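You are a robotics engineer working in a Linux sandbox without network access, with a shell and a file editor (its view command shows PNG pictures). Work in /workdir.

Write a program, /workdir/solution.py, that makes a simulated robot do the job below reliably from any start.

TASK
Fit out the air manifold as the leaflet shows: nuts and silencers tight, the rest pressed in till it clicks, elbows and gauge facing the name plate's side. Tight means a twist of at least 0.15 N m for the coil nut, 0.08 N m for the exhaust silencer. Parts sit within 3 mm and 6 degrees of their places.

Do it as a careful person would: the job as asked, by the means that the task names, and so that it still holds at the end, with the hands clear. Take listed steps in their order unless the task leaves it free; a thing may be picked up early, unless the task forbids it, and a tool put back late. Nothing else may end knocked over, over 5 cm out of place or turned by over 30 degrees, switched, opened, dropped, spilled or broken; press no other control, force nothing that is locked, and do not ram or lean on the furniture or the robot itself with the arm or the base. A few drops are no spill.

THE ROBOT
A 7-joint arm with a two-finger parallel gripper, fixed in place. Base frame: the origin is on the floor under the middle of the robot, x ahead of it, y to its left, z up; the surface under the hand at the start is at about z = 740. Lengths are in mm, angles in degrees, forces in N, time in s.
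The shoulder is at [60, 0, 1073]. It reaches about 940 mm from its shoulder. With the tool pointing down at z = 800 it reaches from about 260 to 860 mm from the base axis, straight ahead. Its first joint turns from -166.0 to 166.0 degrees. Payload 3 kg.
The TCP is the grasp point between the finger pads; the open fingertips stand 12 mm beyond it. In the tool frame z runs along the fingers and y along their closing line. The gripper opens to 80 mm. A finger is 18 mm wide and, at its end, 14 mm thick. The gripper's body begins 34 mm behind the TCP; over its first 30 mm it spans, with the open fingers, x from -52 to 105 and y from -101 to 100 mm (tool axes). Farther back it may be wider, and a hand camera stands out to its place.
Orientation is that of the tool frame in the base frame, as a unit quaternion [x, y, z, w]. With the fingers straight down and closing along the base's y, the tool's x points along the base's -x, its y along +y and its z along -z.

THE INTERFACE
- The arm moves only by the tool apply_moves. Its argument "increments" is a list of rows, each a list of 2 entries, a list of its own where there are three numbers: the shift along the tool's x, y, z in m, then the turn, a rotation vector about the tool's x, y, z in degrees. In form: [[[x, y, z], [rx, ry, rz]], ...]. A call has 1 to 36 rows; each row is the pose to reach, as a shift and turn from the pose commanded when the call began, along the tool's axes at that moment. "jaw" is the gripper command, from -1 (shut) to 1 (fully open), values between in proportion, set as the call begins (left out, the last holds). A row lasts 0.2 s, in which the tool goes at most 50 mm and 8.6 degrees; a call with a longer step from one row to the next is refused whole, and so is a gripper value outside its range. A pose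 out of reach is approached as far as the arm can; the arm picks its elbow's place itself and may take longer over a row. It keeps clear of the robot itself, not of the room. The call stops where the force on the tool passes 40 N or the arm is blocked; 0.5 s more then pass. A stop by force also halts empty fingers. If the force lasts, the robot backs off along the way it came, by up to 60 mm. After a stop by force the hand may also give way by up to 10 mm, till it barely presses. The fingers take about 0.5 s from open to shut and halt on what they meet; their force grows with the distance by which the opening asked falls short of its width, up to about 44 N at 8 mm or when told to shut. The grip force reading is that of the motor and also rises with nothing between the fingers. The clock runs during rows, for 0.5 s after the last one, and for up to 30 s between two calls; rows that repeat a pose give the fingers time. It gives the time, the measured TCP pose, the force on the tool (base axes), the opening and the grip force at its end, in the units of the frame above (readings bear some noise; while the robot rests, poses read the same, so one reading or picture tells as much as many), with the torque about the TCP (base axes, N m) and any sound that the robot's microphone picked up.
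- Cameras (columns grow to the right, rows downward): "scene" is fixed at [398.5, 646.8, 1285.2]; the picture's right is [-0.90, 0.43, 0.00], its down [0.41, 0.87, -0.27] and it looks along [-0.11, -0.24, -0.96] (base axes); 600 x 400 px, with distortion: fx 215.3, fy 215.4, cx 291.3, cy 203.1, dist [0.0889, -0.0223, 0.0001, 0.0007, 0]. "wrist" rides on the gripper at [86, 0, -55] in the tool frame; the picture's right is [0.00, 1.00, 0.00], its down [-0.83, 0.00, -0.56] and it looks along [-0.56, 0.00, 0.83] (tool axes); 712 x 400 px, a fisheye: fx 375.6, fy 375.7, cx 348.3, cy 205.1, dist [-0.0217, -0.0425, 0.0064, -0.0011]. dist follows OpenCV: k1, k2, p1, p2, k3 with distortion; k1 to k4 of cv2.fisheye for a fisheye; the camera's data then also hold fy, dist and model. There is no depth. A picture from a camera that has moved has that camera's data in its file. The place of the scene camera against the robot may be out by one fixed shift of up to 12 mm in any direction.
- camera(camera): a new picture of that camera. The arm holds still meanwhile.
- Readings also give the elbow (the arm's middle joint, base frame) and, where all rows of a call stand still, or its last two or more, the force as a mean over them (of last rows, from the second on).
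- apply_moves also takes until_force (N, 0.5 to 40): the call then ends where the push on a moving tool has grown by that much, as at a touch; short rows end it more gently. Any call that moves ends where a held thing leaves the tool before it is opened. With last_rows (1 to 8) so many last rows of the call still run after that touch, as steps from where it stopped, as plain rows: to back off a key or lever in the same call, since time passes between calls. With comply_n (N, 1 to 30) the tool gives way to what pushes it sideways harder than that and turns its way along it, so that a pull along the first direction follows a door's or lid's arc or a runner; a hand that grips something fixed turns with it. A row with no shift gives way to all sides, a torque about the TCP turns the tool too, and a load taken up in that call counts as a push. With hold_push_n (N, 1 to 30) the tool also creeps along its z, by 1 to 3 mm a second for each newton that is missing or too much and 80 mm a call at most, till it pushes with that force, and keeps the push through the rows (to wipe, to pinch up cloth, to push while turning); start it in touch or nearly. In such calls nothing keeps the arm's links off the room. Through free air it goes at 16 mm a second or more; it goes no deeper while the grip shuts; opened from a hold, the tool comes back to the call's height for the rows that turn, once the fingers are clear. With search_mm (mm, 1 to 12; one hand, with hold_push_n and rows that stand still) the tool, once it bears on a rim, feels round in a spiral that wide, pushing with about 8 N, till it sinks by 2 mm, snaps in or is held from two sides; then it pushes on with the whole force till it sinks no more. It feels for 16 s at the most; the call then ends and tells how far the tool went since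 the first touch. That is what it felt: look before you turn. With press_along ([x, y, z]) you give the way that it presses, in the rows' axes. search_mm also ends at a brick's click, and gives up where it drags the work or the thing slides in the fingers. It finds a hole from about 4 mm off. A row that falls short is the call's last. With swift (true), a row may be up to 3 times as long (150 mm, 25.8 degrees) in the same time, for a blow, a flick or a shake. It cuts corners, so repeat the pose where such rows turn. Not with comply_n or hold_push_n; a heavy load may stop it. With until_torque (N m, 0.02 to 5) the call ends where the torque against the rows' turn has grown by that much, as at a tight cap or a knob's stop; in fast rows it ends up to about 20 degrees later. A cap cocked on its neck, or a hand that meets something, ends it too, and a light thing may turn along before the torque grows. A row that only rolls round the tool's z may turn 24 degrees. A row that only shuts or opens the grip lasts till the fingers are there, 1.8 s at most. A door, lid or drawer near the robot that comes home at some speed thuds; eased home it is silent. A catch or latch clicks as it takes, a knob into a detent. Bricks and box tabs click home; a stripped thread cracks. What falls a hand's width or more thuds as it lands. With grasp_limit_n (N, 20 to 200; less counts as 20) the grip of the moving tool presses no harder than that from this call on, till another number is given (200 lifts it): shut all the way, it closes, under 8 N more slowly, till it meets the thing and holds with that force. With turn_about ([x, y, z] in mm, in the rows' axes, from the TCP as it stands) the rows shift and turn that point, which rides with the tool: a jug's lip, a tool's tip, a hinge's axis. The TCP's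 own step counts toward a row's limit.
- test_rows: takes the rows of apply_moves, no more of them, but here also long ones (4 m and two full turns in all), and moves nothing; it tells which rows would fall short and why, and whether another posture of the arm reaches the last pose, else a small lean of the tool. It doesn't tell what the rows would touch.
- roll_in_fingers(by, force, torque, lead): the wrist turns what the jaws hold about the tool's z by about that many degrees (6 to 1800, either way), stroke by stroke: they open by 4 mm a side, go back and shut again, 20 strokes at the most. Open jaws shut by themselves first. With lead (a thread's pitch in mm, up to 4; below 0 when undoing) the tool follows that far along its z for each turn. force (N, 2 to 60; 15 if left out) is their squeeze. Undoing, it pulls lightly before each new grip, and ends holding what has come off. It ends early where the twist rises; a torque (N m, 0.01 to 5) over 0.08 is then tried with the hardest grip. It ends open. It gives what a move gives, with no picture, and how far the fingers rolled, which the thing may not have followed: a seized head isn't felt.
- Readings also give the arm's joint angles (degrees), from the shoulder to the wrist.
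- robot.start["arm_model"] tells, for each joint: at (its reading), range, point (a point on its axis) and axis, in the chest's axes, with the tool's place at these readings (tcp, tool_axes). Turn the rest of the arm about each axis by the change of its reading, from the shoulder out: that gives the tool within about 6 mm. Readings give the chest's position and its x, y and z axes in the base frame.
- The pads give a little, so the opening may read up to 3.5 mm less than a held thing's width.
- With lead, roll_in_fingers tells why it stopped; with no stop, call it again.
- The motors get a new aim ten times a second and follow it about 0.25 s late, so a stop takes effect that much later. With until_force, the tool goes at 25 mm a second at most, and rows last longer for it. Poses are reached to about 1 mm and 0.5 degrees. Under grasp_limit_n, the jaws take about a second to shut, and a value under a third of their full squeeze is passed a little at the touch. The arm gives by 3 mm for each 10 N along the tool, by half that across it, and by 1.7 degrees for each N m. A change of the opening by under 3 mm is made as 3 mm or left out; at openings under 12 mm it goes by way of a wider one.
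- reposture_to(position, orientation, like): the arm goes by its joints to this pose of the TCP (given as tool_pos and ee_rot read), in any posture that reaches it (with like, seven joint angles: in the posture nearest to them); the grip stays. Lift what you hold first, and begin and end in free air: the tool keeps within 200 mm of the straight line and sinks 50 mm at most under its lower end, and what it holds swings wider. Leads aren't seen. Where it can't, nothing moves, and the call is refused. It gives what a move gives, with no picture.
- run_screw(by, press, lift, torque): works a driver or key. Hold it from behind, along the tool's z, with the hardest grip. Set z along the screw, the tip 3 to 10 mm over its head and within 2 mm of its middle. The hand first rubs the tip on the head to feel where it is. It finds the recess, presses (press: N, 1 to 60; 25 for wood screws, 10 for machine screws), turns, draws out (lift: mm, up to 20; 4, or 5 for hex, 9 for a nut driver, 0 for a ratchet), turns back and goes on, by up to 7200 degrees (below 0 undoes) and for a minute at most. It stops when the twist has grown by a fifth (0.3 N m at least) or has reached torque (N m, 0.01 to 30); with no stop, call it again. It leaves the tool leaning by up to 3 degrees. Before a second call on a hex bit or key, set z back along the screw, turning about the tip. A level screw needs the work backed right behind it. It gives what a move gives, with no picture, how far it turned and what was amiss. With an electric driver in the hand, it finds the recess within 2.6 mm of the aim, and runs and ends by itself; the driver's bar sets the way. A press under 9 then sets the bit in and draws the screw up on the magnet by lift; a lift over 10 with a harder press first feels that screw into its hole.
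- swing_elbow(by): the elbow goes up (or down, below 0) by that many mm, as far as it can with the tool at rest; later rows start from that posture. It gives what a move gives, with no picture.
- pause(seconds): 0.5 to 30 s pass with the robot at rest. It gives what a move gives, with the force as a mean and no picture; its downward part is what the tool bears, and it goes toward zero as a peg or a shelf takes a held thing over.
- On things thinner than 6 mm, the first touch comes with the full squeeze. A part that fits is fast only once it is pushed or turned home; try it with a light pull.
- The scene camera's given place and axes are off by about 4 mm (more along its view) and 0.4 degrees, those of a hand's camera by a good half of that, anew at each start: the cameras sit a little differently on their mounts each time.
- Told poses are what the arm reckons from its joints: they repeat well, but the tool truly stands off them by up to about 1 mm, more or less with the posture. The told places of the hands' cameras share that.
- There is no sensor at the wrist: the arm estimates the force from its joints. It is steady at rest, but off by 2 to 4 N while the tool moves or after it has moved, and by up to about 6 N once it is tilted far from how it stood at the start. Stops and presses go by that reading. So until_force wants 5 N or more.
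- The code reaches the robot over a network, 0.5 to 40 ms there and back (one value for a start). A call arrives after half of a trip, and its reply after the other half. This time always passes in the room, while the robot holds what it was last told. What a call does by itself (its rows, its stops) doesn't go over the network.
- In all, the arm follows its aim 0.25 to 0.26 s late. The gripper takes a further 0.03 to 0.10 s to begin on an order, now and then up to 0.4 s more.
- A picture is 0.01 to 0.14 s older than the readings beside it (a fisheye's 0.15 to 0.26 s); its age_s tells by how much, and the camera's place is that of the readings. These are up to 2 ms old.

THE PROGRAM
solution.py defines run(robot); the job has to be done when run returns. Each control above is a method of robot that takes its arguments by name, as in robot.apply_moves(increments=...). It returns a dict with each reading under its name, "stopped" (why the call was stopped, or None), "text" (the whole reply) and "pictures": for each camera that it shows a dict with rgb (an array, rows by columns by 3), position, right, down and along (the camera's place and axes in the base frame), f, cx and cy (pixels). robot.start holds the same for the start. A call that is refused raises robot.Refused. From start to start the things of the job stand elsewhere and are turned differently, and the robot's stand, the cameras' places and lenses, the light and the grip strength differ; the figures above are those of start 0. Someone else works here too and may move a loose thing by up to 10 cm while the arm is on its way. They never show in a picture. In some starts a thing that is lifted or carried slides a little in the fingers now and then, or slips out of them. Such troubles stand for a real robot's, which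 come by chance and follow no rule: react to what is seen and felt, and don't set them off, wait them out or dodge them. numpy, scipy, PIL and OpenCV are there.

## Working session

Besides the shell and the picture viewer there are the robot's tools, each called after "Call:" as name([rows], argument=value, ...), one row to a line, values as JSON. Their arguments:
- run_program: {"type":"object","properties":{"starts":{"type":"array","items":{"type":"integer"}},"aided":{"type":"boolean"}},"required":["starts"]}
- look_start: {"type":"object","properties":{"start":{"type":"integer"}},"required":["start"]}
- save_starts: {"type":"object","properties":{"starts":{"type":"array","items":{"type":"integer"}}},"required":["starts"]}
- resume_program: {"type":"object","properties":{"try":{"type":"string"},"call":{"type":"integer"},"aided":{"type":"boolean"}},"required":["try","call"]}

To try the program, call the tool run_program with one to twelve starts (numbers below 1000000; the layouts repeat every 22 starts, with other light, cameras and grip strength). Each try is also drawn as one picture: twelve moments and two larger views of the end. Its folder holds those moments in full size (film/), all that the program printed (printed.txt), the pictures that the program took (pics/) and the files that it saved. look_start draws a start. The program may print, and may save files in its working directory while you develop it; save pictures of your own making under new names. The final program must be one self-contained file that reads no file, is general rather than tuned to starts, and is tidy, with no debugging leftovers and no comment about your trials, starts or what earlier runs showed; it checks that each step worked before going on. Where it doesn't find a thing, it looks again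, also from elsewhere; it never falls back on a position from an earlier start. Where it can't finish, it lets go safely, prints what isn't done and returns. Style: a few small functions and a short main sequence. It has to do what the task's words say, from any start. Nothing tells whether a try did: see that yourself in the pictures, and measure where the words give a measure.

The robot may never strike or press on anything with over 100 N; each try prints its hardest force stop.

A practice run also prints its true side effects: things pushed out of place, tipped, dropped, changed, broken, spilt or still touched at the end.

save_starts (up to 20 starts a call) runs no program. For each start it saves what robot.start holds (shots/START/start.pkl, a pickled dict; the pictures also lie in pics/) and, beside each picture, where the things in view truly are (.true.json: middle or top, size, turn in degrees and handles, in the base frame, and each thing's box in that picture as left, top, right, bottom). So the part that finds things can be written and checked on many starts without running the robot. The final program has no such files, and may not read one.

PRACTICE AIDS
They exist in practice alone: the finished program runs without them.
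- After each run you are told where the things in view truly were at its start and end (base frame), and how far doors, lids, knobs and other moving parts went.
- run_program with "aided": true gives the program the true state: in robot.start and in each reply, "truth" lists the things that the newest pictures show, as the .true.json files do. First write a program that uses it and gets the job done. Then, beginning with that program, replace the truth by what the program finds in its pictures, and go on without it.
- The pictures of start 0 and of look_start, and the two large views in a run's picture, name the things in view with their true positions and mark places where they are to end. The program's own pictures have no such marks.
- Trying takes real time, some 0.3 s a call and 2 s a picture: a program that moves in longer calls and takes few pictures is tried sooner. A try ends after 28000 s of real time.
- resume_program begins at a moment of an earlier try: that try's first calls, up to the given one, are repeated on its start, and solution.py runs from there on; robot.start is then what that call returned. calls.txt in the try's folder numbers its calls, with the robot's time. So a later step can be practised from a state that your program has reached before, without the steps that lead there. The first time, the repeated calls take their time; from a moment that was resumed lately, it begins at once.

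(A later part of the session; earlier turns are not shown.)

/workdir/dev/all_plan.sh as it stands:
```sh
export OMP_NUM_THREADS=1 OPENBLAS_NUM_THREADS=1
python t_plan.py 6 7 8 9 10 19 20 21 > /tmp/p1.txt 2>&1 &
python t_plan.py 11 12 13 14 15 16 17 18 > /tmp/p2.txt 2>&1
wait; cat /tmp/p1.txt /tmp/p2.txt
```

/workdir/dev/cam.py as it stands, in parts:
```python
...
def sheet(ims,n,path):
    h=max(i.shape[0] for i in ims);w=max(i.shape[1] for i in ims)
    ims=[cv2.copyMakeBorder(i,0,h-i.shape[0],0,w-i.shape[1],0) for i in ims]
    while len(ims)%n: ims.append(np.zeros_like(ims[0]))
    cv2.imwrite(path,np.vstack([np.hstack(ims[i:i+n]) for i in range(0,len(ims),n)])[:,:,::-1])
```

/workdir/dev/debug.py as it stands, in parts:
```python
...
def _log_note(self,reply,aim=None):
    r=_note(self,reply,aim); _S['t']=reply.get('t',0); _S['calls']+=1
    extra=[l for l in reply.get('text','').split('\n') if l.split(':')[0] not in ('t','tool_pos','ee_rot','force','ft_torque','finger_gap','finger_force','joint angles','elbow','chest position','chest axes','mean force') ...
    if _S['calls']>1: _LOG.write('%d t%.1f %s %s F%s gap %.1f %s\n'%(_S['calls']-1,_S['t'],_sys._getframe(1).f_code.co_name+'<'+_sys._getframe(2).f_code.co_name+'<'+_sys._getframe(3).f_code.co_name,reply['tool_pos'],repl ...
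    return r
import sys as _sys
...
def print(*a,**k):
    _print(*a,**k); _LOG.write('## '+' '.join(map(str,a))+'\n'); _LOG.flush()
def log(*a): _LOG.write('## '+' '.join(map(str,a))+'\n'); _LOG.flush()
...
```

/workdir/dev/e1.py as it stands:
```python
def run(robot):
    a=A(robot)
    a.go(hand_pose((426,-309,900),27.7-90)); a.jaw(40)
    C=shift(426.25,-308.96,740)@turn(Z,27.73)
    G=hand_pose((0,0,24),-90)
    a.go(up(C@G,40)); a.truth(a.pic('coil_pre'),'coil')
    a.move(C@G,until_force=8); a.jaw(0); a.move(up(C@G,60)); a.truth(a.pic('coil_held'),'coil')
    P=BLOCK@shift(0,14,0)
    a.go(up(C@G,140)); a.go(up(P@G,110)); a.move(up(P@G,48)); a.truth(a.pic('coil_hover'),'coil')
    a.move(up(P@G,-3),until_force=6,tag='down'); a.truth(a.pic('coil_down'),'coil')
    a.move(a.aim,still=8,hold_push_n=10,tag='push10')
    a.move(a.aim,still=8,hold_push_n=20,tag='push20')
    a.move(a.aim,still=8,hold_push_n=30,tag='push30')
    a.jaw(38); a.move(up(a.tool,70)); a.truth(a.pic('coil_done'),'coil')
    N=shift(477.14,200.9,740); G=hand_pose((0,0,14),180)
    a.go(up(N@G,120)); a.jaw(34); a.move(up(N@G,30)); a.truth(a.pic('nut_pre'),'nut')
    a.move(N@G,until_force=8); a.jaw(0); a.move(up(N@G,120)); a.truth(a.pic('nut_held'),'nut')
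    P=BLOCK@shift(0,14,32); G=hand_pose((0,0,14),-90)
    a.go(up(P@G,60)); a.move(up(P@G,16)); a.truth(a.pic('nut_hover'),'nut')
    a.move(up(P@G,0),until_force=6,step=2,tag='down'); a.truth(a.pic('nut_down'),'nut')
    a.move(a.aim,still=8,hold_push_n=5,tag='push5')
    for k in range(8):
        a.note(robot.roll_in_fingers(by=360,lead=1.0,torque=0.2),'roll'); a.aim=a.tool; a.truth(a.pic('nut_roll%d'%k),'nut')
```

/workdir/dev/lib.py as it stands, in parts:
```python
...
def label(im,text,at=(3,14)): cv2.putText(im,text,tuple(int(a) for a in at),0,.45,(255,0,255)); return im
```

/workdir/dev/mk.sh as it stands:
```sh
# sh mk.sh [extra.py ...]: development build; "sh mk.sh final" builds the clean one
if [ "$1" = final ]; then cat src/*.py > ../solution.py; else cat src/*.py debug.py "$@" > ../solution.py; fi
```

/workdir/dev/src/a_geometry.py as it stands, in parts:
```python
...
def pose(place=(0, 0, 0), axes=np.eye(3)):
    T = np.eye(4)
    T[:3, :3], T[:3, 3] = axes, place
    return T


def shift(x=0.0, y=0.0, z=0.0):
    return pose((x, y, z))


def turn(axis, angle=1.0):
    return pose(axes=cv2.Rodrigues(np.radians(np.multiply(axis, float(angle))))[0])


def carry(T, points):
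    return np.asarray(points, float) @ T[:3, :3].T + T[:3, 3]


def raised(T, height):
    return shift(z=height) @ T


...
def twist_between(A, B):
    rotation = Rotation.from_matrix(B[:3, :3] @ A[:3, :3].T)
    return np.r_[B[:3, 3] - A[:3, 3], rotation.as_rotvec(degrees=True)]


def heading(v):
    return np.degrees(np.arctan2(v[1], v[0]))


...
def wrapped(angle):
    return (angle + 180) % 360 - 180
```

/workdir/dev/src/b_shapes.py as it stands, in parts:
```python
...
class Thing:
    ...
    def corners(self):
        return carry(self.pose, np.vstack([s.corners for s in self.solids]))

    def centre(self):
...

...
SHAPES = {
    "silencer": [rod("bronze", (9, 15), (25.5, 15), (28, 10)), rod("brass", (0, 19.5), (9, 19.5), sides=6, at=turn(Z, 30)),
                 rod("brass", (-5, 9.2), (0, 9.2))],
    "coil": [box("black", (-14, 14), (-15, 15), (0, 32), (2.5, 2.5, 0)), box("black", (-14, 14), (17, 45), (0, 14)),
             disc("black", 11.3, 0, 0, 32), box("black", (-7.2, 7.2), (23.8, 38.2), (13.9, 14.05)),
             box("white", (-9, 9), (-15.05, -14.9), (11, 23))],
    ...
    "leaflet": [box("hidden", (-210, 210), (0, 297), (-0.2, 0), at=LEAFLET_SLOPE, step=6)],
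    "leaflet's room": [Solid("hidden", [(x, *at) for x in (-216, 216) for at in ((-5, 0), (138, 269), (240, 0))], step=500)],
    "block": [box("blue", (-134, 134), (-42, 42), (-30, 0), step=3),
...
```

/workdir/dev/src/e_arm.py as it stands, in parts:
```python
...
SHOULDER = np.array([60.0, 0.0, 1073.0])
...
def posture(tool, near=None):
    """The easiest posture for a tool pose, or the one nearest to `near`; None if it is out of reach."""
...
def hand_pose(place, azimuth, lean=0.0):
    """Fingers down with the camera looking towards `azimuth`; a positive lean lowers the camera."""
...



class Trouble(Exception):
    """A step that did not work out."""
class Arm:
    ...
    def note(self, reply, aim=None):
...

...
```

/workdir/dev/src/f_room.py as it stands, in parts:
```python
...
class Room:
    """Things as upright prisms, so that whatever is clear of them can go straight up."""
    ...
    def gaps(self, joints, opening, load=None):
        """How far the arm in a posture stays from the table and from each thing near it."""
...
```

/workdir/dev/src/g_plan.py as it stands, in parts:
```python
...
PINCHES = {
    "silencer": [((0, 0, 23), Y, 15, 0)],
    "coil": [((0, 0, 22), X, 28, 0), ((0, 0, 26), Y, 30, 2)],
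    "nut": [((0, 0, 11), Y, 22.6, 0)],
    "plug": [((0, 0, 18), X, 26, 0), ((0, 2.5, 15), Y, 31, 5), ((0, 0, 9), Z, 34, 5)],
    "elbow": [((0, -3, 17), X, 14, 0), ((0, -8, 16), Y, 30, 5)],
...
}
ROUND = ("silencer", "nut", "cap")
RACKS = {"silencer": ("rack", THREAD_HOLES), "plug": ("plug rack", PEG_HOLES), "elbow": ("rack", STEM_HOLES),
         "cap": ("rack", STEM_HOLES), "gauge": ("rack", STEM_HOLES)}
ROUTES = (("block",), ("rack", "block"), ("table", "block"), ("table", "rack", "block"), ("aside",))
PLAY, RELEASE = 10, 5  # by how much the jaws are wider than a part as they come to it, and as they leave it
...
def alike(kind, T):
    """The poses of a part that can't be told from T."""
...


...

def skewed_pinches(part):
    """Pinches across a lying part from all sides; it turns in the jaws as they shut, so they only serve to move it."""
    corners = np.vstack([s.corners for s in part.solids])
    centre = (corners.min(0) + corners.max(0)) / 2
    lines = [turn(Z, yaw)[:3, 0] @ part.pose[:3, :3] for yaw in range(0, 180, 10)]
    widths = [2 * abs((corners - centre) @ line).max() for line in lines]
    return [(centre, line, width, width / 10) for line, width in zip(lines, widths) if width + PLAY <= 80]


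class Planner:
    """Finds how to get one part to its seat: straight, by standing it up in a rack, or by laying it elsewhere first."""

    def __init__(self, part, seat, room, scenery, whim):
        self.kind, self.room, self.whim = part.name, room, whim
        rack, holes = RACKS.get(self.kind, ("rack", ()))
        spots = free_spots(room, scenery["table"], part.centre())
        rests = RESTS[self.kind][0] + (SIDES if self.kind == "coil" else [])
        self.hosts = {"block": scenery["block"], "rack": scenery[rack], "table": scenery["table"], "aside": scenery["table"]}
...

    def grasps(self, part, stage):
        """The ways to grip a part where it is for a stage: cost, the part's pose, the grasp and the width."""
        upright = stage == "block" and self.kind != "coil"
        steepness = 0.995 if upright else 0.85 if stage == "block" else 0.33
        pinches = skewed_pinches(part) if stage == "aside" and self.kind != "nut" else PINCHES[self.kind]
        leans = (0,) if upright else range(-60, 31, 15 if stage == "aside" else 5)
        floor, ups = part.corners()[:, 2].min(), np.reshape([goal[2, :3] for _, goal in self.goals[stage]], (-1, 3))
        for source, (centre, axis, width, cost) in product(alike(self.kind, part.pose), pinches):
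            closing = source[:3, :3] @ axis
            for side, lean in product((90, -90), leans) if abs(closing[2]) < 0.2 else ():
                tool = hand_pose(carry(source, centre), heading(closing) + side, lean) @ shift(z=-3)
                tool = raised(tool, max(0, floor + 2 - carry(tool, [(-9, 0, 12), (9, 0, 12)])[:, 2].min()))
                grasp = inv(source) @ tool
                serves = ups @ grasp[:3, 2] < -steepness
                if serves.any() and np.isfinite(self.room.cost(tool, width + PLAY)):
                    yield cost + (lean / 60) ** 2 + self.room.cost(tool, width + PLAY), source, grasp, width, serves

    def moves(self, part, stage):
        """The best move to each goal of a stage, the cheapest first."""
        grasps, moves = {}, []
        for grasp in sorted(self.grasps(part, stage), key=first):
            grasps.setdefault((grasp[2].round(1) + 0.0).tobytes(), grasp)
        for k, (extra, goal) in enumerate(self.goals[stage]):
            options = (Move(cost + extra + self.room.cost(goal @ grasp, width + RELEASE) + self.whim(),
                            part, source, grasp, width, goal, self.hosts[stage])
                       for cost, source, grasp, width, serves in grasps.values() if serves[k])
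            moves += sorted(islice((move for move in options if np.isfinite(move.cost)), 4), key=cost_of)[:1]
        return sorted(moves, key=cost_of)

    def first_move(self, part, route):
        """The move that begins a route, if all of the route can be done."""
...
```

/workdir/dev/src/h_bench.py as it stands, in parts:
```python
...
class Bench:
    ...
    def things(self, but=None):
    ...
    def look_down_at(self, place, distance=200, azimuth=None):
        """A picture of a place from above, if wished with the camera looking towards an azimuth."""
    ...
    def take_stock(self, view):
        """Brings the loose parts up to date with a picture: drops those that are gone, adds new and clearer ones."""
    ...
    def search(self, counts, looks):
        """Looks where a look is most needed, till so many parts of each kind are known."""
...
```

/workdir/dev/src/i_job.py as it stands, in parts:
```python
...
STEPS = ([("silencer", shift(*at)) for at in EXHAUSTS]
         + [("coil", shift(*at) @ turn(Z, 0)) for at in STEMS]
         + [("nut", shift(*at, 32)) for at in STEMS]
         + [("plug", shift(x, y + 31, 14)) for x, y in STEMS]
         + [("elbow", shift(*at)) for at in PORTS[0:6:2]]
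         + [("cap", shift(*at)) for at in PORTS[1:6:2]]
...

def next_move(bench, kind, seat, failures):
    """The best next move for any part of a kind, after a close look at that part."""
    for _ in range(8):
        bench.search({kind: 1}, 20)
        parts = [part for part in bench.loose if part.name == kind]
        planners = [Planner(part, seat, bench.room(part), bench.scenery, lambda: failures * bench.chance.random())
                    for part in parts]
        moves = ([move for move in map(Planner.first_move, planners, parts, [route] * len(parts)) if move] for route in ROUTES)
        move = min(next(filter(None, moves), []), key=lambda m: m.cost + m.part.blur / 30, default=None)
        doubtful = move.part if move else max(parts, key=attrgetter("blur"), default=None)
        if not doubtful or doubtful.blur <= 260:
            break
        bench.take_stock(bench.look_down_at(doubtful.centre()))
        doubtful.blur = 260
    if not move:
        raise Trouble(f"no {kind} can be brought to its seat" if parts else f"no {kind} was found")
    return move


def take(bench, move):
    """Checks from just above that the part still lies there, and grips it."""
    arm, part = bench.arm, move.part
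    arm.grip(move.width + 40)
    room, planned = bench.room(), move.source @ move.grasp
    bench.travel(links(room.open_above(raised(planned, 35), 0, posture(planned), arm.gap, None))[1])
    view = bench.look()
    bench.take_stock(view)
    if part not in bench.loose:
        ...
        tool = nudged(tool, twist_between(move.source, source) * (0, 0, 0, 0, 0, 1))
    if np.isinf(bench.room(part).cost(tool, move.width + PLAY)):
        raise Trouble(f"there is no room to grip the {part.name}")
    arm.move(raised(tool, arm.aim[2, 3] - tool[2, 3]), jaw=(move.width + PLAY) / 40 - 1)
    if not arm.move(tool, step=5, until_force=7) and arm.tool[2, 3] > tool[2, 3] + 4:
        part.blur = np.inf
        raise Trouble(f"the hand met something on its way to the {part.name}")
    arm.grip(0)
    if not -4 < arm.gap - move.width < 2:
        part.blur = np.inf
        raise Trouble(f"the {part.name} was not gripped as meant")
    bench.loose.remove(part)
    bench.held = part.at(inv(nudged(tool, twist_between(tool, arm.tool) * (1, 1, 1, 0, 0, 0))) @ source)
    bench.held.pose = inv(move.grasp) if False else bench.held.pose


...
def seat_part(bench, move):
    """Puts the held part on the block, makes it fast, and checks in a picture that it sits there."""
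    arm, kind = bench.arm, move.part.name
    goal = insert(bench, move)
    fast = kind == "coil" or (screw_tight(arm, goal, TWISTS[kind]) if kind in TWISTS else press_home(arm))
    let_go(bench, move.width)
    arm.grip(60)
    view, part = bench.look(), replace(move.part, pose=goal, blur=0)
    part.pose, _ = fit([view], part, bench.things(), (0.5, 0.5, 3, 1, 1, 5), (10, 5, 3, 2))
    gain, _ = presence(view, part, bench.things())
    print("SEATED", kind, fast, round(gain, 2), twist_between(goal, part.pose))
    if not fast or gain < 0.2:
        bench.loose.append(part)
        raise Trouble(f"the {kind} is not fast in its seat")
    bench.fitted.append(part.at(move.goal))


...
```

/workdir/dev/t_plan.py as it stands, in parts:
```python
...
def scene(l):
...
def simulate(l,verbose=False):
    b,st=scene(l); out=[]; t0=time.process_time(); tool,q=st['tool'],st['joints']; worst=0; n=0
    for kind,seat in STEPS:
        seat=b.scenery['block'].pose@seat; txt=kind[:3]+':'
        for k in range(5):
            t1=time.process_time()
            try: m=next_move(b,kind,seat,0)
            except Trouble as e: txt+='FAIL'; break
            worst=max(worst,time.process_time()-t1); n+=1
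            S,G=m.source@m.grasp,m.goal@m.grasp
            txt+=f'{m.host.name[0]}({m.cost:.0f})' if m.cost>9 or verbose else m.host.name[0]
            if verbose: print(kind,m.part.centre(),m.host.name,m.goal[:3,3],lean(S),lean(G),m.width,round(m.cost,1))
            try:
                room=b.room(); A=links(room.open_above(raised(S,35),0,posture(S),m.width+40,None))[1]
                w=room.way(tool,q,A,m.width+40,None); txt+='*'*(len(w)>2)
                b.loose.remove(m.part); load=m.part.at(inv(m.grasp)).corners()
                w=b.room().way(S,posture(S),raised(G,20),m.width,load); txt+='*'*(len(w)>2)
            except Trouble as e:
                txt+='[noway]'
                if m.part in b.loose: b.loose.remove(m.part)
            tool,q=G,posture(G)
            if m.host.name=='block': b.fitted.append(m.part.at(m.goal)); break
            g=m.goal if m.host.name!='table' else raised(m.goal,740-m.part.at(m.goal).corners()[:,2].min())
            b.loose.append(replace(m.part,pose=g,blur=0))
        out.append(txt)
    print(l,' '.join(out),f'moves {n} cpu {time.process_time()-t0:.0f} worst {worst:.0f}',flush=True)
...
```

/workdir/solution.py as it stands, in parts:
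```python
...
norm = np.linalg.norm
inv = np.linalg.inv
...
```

```bash
cd /workdir/dev && cat > t_top.py <<'E'
from t_plan import *
def top(things,table,k=.7,mark=()):
    im=np.full((int(720*k),int(1000*k),3),235,np.uint8); L=inv(table.pose)
    px=lambda P:np.int32((carry(L,P)[...,:2]*(1,-1)+(500,360))*k*16)
    C=dict(black=(0,0,0),blue=(60,100,220),grey=(130,130,130),wood=(190,140,70),red=(220,0,0),brass=(200,170,0),bronze=(170,100,30),white=(255,255,255),hidden=(200,220,200),table=(220,215,200))
    for t in things:
        for s in sorted(t.solids,key=lambda s:carry(t.pose,s.corners)[:,2].max()): cv2.fillConvexPoly(im,cv2.convexHull(px(carry(t.pose,s.corners))),C[s.colour],shift=4)
    for r in (300,800): cv2.circle(im,tuple(px(SHOULDER)),int(r*k*16),(0,150,0),1,shift=4)
    for p in mark: cv2.circle(im,tuple(px(p)),int(40*k*16),(255,0,255),1,shift=4)
    return im
if __name__=='__main__':
    ims=[]
    for l in map(int,sys.argv[1:]):
        b,st=scene(l); ims.append(label(top(b.things(),b.scenery['table']),str(l)))
    sheet(ims,2,'/tmp/a.png')
E
python t_top.py 21 11 13 15 16 7
```

```text
(no output)
```

View /tmp/a.png

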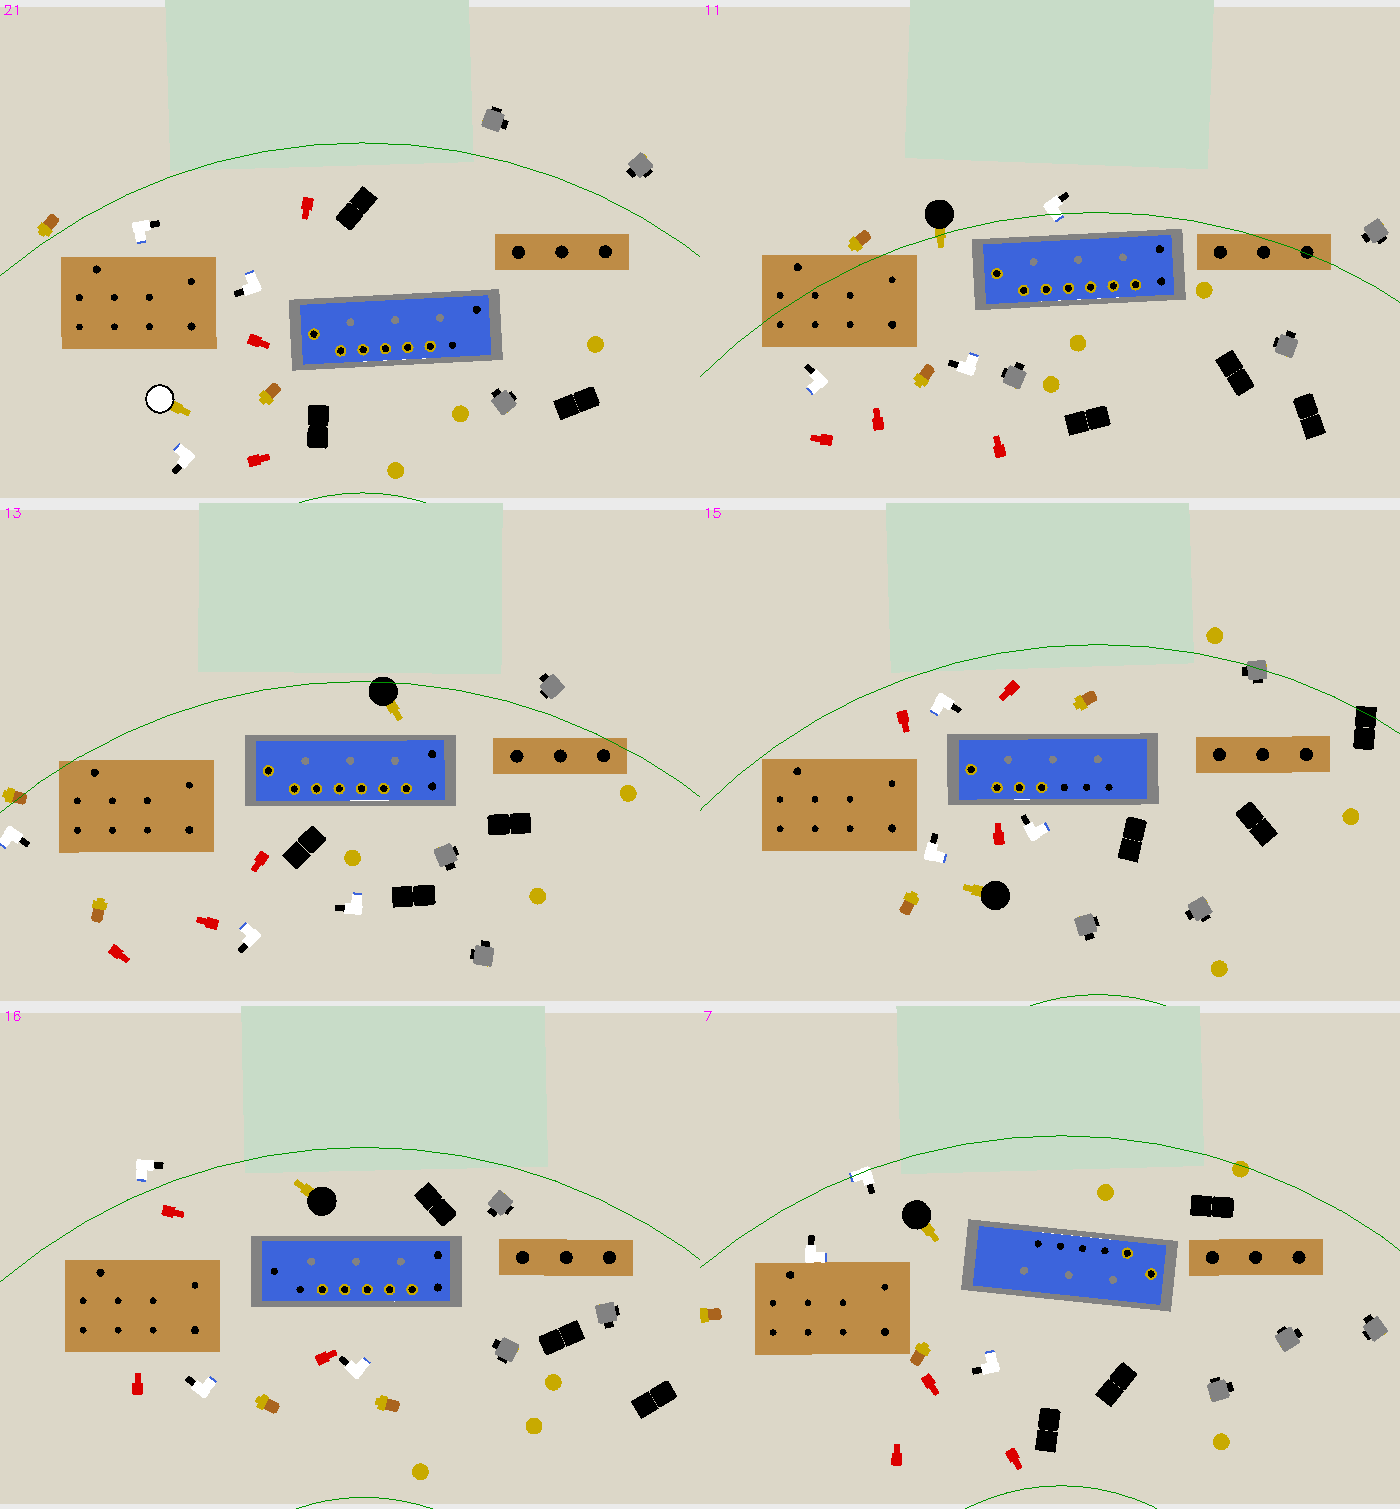

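```bash
cd /workdir/dev && cat > t1.py <<'E'
from t_top import *
def best(b,p,rolls):
    room=b.room(p); C=p.corners(); c=p.centre(); res=[]
    for az in range(0,360,10):
        for ln in range(-50,36,10):
            for roll in rolls:
                T=hand_pose(c,az,ln)@turn(X,roll); w=2*abs((C-c)@T[:3,1]).max()
                if w>70: continue
                tips=[(x,y,12) for x in(-9,9) for y in (-w/2-19,w/2+19)]
                T=raised(T,max(0,C[:,2].max()-c[2]-1,742-carry(T,tips)[:,2].min()))
                q=posture(T)
                if q is not None:
                    g=room.gaps(q,w+8); res.append((round(min(g[1:].min(),g[0]+8),1),round(wrapped(az-heading(b.scenery['table'].pose[:,0]))),ln,roll,round(w),round(T[2,3]-740)))
    res.sort(reverse=True); return [tuple(map(float,r)) for r in res[:1]],sum(r[0]>1 for r in res)
for l,kind,xy in ((21,'plug',(205,190)),(11,'elbow',(14,66)),(13,'gauge',(55,85)),(15,'nut',(235,165)),(15,'cap',(-60,90)),(16,'gauge',(-50,85))):
    b,st=scene(l); L=b.scenery['table'].pose; B=b.scenery['block'].pose
    p=min([p for p in b.loose if p.name==kind],key=lambda p:norm(p.centre()-carry(L,(*xy,0))))
    print(l,kind,carry(inv(b.scenery['leaflet'].pose),p.centre()),carry(inv(B),p.centre()),round(norm((p.centre()-SHOULDER)[:2])))
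    print('  empty',best(b,p,(0,)),best(b,p,(-20,-10,10,20)))
    b.fitted=[Thing(k,SHAPES[k],B@s) for k,s in STEPS[:[k for k,s in STEPS].index(kind)+(2 if kind!='gauge' else 0)]]; b.loose=[p]
    print('  full ',best(b,p,(0,)),best(b,p,(-20,-10,10,20)))
E
python t1.py
```

```text
21 plug [250.7  54.   13. ] [158.6 292.7 -21. ] 855
  empty ([(-6.8, -55.0, -40.0, 0.0, 43.0, 25.0)], np.int64(0)) ([(1.1, 155.0, 30.0, 20.0, 43.0, 28.0)], np.int64(1))
  full  ([(-6.8, -55.0, -40.0, 0.0, 43.0, 25.0)], np.int64(0)) ([(1.1, 155.0, 30.0, 20.0, 43.0, 28.0)], np.int64(1))
11 elbow [  7.7 -66.5   7. ] [-22.1  91.4 -27.6] 810
  empty ([(10.0, -65.0, -10.0, 0.0, 42.0, 15.0)], np.int64(13)) ([(10.2, -115.0, -20.0, -20.0, 39.0, 28.0)], np.int64(37))
  full  ([(-9.6, 125.0, 20.0, 0.0, 38.0, 16.0)], np.int64(0)) ([(-2.4, -85.0, -10.0, -10.0, 46.0, 22.0)], np.int64(0))
13 gauge [ 54.9 -43.1  10. ] [ 54.2 101.6 -23.8] 776
  empty ([(9.0, 75.0, 0.0, 0.0, 60.0, 19.0)], np.int64(11)) ([(10.2, 105.0, -10.0, 20.0, 49.0, 29.0)], np.int64(55))
  full  ([(2.0, 75.0, 0.0, 0.0, 60.0, 19.0)], np.int64(1)) ([(9.7, 75.0, -10.0, -20.0, 63.0, 32.0)], np.int64(7))
15 nut [247.4  32.9   6. ] [231.9 190.1 -28.2] 830
  empty ([(-1.1, 125.0, 30.0, 0.0, 23.0, 17.0)], np.int64(0)) ([(10.2, 5.0, -10.0, -20.0, 25.0, 25.0)], np.int64(21))
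  full  ([(1.5, -35.0, -50.0, 0.0, 23.0, 17.0)], np.int64(1)) ([(10.2, 5.0, -10.0, -20.0, 25.0, 25.0)], np.int64(28))
15 cap [-49.1 -37.4   7. ] [-62.6 111.7 -27.3] 744
  empty ([(5.7, 105.0, 10.0, 0.0, 32.0, 15.0)], np.int64(9)) ([(8.1, 75.0, 10.0, 10.0, 26.0, 21.0)], np.int64(55))
  full  ([(-0.1, 95.0, -10.0, 0.0, 31.0, 15.0)], np.int64(0)) ([(6.5, 85.0, -10.0, -20.0, 27.0, 26.0)], np.int64(15))
16 gauge [-118.   -39.8   10. ] [-59.6 108.1 -23.9] 735
  empty ([(7.3, 105.0, 0.0, 0.0, 57.0, 19.0)], np.int64(16)) ([(10.2, 115.0, -10.0, 20.0, 55.0, 30.0)], np.int64(90))
  full  ([(3.8, 95.0, -10.0, 0.0, 61.0, 19.0)], np.int64(4)) ([(10.2, 85.0, -10.0, -20.0, 66.0, 32.0)], np.int64(29))
```

```bash
cd /workdir/dev && python - <<'E'
p='src/g_plan.py'; s=open(p).read()
a=s.index('def skewed_pinches'); b=s.index('class Planner')
s=s[:a]+'''def lowest_tip(tool, y):
    return carry(tool, [(-9, y, 12), (9, y, 12)])[:, 2].min()


def square_grips(part, leans):
    """Tool poses that pinch a part as listed, each with its cost, the part's pose that it counts on, and the width."""
    floor = part.corners()[:, 2].min()
    for source, (centre, axis, width, cost) in product(alike(part.name, part.pose), PINCHES[part.name]):
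        closing = source[:3, :3] @ axis
        for side, lean in product((90, -90), leans) if abs(closing[2]) < 0.2 else ():
            tool = hand_pose(carry(source, centre), heading(closing) + side, lean) @ shift(z=-3)
            yield raised(tool, max(0, floor + 2 - lowest_tip(tool, 0))), cost + (lean / 60) ** 2, source, width


def skewed_grips(part):
    """Like square_grips, but from any side and even tipped; the part turns in the jaws, so they only serve to move it."""
    points = carry(part.pose, np.vstack([s.edges[:, 0] for s in part.solids]))
    middle, floor = points.mean(0), points[:, 2].min()
    for tip, lean, azimuth, bite in product((0, 6, -6, 12, -12, 20, -20), (0, -10, 10, -20, 20, -30, 30, -40, -50),
                                            range(0, 360, 10), (0.6, 1)):
        along, across, _ = ((points - middle) @ turn(Z, azimuth)[:3, :3]).T
        swath = across[abs(along) < 14]
        width, centre = np.ptp(swath) + abs(tip) / 4, carry(turn(Z, azimuth), (0, swath.min() + np.ptp(swath) / 2, 0))
        tool = hand_pose(middle + centre, azimuth, lean) @ turn(X, tip) @ shift(z=-3)
        upper = max(lowest_tip(tool, width / 2), lowest_tip(tool, -width / 2))
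        if width + PLAY < 80:
            cost = width / 10 + abs(tip) / 3 + 2 * bite + (lean / 60) ** 2
            yield raised(tool, floor + bite * BITES[part.name] - upper), cost, part.pose, width


'''+s[b:]
a=s.index('    def grasps(self'); b=s.index('    def moves(self')
s=s[:a]+'''    def grasps(self, part, stage):
        """The ways to grip a part for a stage: cost, the part's pose, the grasp, the width, and the goals it may serve."""
        upright = stage == "block" and self.kind != "coil"
        steepness = 0.995 if upright else 0.85 if stage == "block" else 0.33
        grips = skewed_grips(part) if stage == "aside" else square_grips(part, (0,) if upright else range(-60, 31, 5))
        ups = np.reshape([goal[2, :3] for _, goal in self.goals[stage]], (-1, 3))
        for tool, cost, source, width in grips:
            grasp = inv(source) @ tool
            serves = ups @ grasp[:3, 2] < -steepness
            if serves.any() and np.isfinite(self.room.cost(tool, width + PLAY)):
                yield cost + self.room.cost(tool, width + PLAY), source, grasp, width, serves

'''+s[b:]
s=s.replace("for grasp in sorted(self.grasps(part, stage), key=first):","for grasp in sorted(islice(self.grasps(part, stage), 400), key=first):")
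s=s.replace('''ROUND = (''','''# How far above the table a fingertip may end and still hold a lying part.
BITES = {"silencer": 6.5, "coil": 20, "nut": 9, "plug": 21, "elbow": 5.5, "cap": 5.5, "gauge": 15}
ROUND = (''')
open(p,'w').write(s)
p='src/b_shapes.py'; s=open(p).read()
s=s.replace("for x in (-216, 216) for at in ((-5, 0), (138, 269), (240, 0))","for x in (-213, 213) for at in ((-3, 0), (138, 265), (240, 0))")
open(p,'w').write(s)

p='src/i_job.py'; s=open(p).read()
a=s.index('def next_move'); b=s.index('def take(')
s=s[:a]+'''def is_doomed(bench, part):
    """Whether the hand will hardly get at a part any more by the time its turn comes."""
    block, last = bench.scenery["block"], max(k for k, (kind, _) in enumerate(STEPS) if kind == part.name)
    if (abs(carry(inv(block.pose), part.centre())[:2]) > (220, 170)).any() or last <= len(bench.fitted):
        return False
    room = Room([*bench.scenery.values()] + [Thing(kind, SHAPES[kind], block.pose @ seat) for kind, seat in STEPS[:last]])
    return not any(cost + room.cost(tool, width + PLAY) < 14 for tool, cost, _, width in islice(skewed_grips(part), 650))


def best_move(bench, kind, seat, failures):
    """The first move of the shortest route for any part of a kind; but what is or will be in the way goes aside."""
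    parts = [part for part in bench.loose if part.name == kind]
    doomed = [part for part in bench.loose if part.blur and is_doomed(bench, part)]
    near = [other for other in bench.loose if any(0 < norm(other.centre() - part.centre()) < 130 for part in parts)]
    planners = {part: Planner(part, seat, bench.room(part), bench.scenery, lambda: failures * bench.chance.random())
                for part in parts + doomed + near}
    for candidates, route in [(doomed, ASIDE), *((parts, route) for route in ROUTES), (parts, ASIDE), (near, ASIDE)]:
        moves = list(filter(None, (planners[part].first_move(part, route) for part in candidates)))
        if moves:
            return min(moves, key=lambda move: move.cost + min(move.part.blur, 600) / 30)
    return None


def next_move(bench, kind, seat, failures):
    """The best next move, planned on a close look at the part that it moves."""
    for _ in range(8):
        bench.search({kind: 1}, 20)
        parts = [part for part in bench.loose if part.name == kind]
        move = best_move(bench, kind, seat, failures)
        doubtful = move.part if move else max(parts, key=attrgetter("blur"), default=None)
        if not doubtful or doubtful.blur <= 260:
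            break
        bench.take_stock(bench.look_down_at(doubtful.centre()))
        doubtful.blur = 260
    if not move:
        raise Trouble(f"no {kind} can be brought to its seat" if parts else f"no {kind} was found")
    return move


'''+s[b:]
open(p,'w').write(s)
p='src/g_plan.py'; s=open(p).read()
s=s.replace(''', ("table", "rack", "block"), ("aside",))''',''', ("table", "rack", "block"))
ASIDE = ("aside",)''')
open(p,'w').write(s)
p='t_plan.py'; s=open(p).read()
s=s.replace("for k in range(5):","for k in range(8):").replace("            S,G=m.source","            if m.part.name!=kind: txt+='<'+m.part.name+'>'\n            S,G=m.source").replace("pose=g,blur=0","pose=g,blur=0 if m.host.name!='table' else 200")
open(p,'w').write(s)
E
sed -i 's/t_plan.py 6 7 8 9 10 19 20 21/t_plan.py 21 13 16 0/; s/t_plan.py 11 12 13 14 15 16 17 18/t_plan.py 11 15 7 6/' all_plan.sh && sh all_plan.sh
```

```text
21 sil:trb sil:trb coi:b coi:b coi:b nut:b nut:b nut:b plu:p(12)b plu:t(12)p(12)b plu:t(18)p(12)b elb:r(11)b elb:r(11)b elb:tr(11)b cap:rb cap:r(10)b cap:tr(17)b gau:r(9)b moves 36 cpu 56 worst 7
13 sil:rb sil:tr(10)b coi:b coi:b coi:b nut:b nut:b nut:b plu:p(14)b plu:tp(16)b plu:t(14)p(11)b elb:r(11)b elb:r(11)b elb:t(11)r(11)b cap:rb cap:rb cap:tr(9)b gau:t(13)rb moves 36 cpu 65 worst 10
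16 sil:rb sil:rb coi:b coi:b coi:b nut:b nut:b nut:b plu:p(12)b plu:p(15)b plu:t(12)p(14)b elb:r(11)b elb:r(11)b elb:t(15)r(11)b cap:rb cap:r(10)b cap:trb gau:tr(9)b moves 34 cpu 66 worst 11
0 sil:trb sil:ttrb coi:b coi:b coi:b nut:b nut:b nut:b plu:p(13)b plu:p(16)b plu:t(11)p(12)b elb:r(13)b elb:r(13)b elb:t(14)r(12)b cap:r(9)b cap:r(9)b cap:rb gau:rb moves 35 cpu 67 worst 12
11 sil:<elbow>ttrb sil:ttrb coi:b coi:b coi:b nut:b nut:b nut:t(12)b plu:p(12)b plu:p(13)b plu:t(13)p(12)b elb:r(12)b elb:r(11)b elb:t(11)r(12)b cap:rb cap:rb cap:r(9)b gau:t(12)r(9)b moves 38 cpu 57 worst 8
15 sil:rb sil:trb coi:b coi:b coi:b nut:b nut:b nut:t(11)b plu:p(11)b plu:p(12)b plu:t(9)p(11)b elb:r(11)b elb:tr(12)b elb:tr(11)b cap:rb cap:trb cap:t(11)r(9)b gau:r(9)b moves 37 cpu 104 worst 23
7 sil:trb sil:trb coi:b coi:b coi:b nut:b nut:b nut:b(10) plu:p(12)b plu:p(13)b plu:p(12)b elb:t(11)r(12)b elb:t(12)r(12)b elb:tr(12)b cap:rb cap:r(9)b cap:r(10)b gau:t(12)rb moves 36 cpu 83 worst 12
6 sil:trb sil:trb coi:b coi:b coi:b nut:b nut:b nut:t*b plu:p(14)b plu:p(17)b plu:p(16)b elb:r(20)b elb:tr(12)b elb:tr(13)b cap:r(10)b cap:r(10)b cap:tr(9)b gau:rb moves 36 cpu 72 worst 11
```

```bash
cd /workdir/dev && python - <<'E'
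p='src/i_job.py'; s=open(p).read()
s=s.replace('''    bench.held.pose = inv(move.grasp) if False else bench.held.pose
''','')
s=s.replace(''' @ turn(Z, 0))''',''')''')
s=s.replace('''    if not -4 < arm.gap - move.width < 2:''','''    if arm.gap < 5 or move.host.name != "table" and not -4 < arm.gap - move.width < 2:''')
s=s.replace('''    return not any(cost + room.cost(tool, width + PLAY) < 14 for tool, cost, _, width in islice(skewed_grips(part), 650))''',
'''    grips = ((posture(tool), width) for tool, _, _, width in islice(skewed_grips(part), 650))
    return not any(q is not None and room.gaps(q, width + PLAY)[1:].min() > 8 for q, width in grips)''')
s=s.replace("if part.blur and is_doomed(bench, part)]","if part.blur and failures < 2 and is_doomed(bench, part)]")
s=s.replace('''    print("SEATED", kind, fast, round(gain, 2), twist_between(goal, part.pose))\n''','')
open(p,'w').write(s)
p='debug.py'; s=open(p).read()
s=s.replace("""_LOG.write('%d t%.1f %s %s F%s gap %.1f %s\\n'%(""","""_LOG.write('%d t%.1f %s %s F%s gap %.1f q7 %.0f %s\\n'%(""").replace("reply['finger_gap'],' | '","reply['finger_gap'],reply['joint angles'][6],' | '")
s+='''
_presence=presence
def presence(view,thing,others):
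    r=_presence(view,thing,others); who=_sys._getframe(1).f_code.co_name
    if who not in('take_stock','find_parts'): log('  presence',who,thing.name,np.round(r,2).tolist())
    return r
'''
open(p,'w').write(s)
E
cat > x_roll.py <<'E'
def screw_tight(arm, seat, twist):
    for by in (60,60,100,100,150,150,240,360,360,500):
        reply = arm.note(arm.robot.roll_in_fingers(by=by, lead=1.0, torque=twist))
        if "rose to the torque" in reply["text"]:
            return True
    return False
STEPS=STEPS[:1]+STEPS[2:3]+STEPS[5:6]+STEPS[8:9]+STEPS[11:12]
is_doomed=lambda *a:False
E
sh mk.sh x_roll.py
```

```text
(no output)
```

Call:
run_program(starts=[68], aided=true)

```text
start 68: the program ran to its end; ended at 988 s after 437 calls; force stops 2, the hardest at 78 N; side effects: none; picture: runs/016_start68/film.png
truly, at the start (base frame, mm): manifold block middle [565.0, 120.0, 777.0], turned -90.0 degrees; solenoid coil middle [320.0, 65.0, 756.0], turned -126.0 degrees; solenoid coil middle [360.0, -35.0, 756.0], turned -135.0 degrees; solenoid coil middle [419.0, -296.0, 756.0], turned 28.0 degrees; coil nut middle [477.0, 201.0, 746.0], turned 42.0 degrees; coil plug middle [743.0, -155.0, 753.0], turned -57.0 degrees; elbow fitting middle [331.0, 451.0, 747.0], turned -144.0 degrees; blanking cap middle [717.0, 446.0, 747.0], turned 129.0 degrees; coil nut middle [478.0, 141.0, 746.0], turned 112.0 degrees; coil plug middle [400.0, 85.0, 753.0], turned 44.0 degrees; elbow fitting middle [623.0, 316.0, 747.0], turned -129.0 degrees; blanking cap middle [286.0, 261.0, 747.0], turned -65.0 degrees; coil nut middle [662.0, -372.0, 746.0], turned -178.0 degrees; coil plug middle [348.0, -138.0, 753.0], turned -117.0 degrees; elbow fitting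 middle [690.0, 525.0, 747.0], turned 53.0 degrees; blanking cap middle [406.0, 303.0, 747.0], turned 68.0 degrees
truly, at the end (base frame, mm): manifold block middle [564.0, 119.0, 777.0], turned -90.0 degrees; solenoid coil middle [593.0, 119.0, 790.0], turned -90.0 degrees; solenoid coil middle [360.0, -34.0, 756.0], turned -134.0 degrees; solenoid coil middle [454.0, -290.0, 770.0], turned 83.0 degrees; coil plug middle [373.0, -91.0, 757.0], turned 148.0 degrees; elbow fitting middle [331.0, 451.0, 747.0], turned -144.0 degrees; blanking cap middle [717.0, 446.0, 747.0], turned 129.0 degrees; coil nut middle [594.0, 65.0, 782.0], turned -50.0 degrees; coil plug middle [579.0, -408.0, 755.0], turned 3.0 degrees; elbow fitting middle [623.0, 316.0, 747.0], turned -129.0 degrees; coil nut middle [578.0, 119.0, 812.0], turned -107.0 degrees; coil plug middle [612.0, 125.0, 805.0], turned 93.0 degrees; elbow fitting middle [690.0, 525.0, 747.0], turned 53.0 degrees; blanking cap middle [406.0, 303.0, 747.0], turned 68.0 degrees; pressure gauge middle [666.0, 402.0, 750.0], turned -13.0 degrees; exhaust silencer middle [587.0, 2.0, 786.0], turned -52.0 degrees
survey 91.8 cpu 23 fix [ 0.5  2.2  2.9  0.   0.3 -0.1] parts 18 {}
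Trying again: the arm was stopped on its way.
Trying again: the hand was stopped.
Trying again: the arm was stopped on its way.
Trying again: the nut is not fast in its seat.
Trying again: the hand was stopped.
Trying again: the plug is no longer where it was.
Trying again: the plug is not fast in its seat.
Trying again: the plug is no longer where it was.
Trying again: the plug did not go into its hole.
Trying again: the hand was stopped.
Trying again: the arm was stopped on its way.
Trying again: the hand was stopped.
Stopped: the plug could not be fitted. Not fitted: plug, elbow.
```

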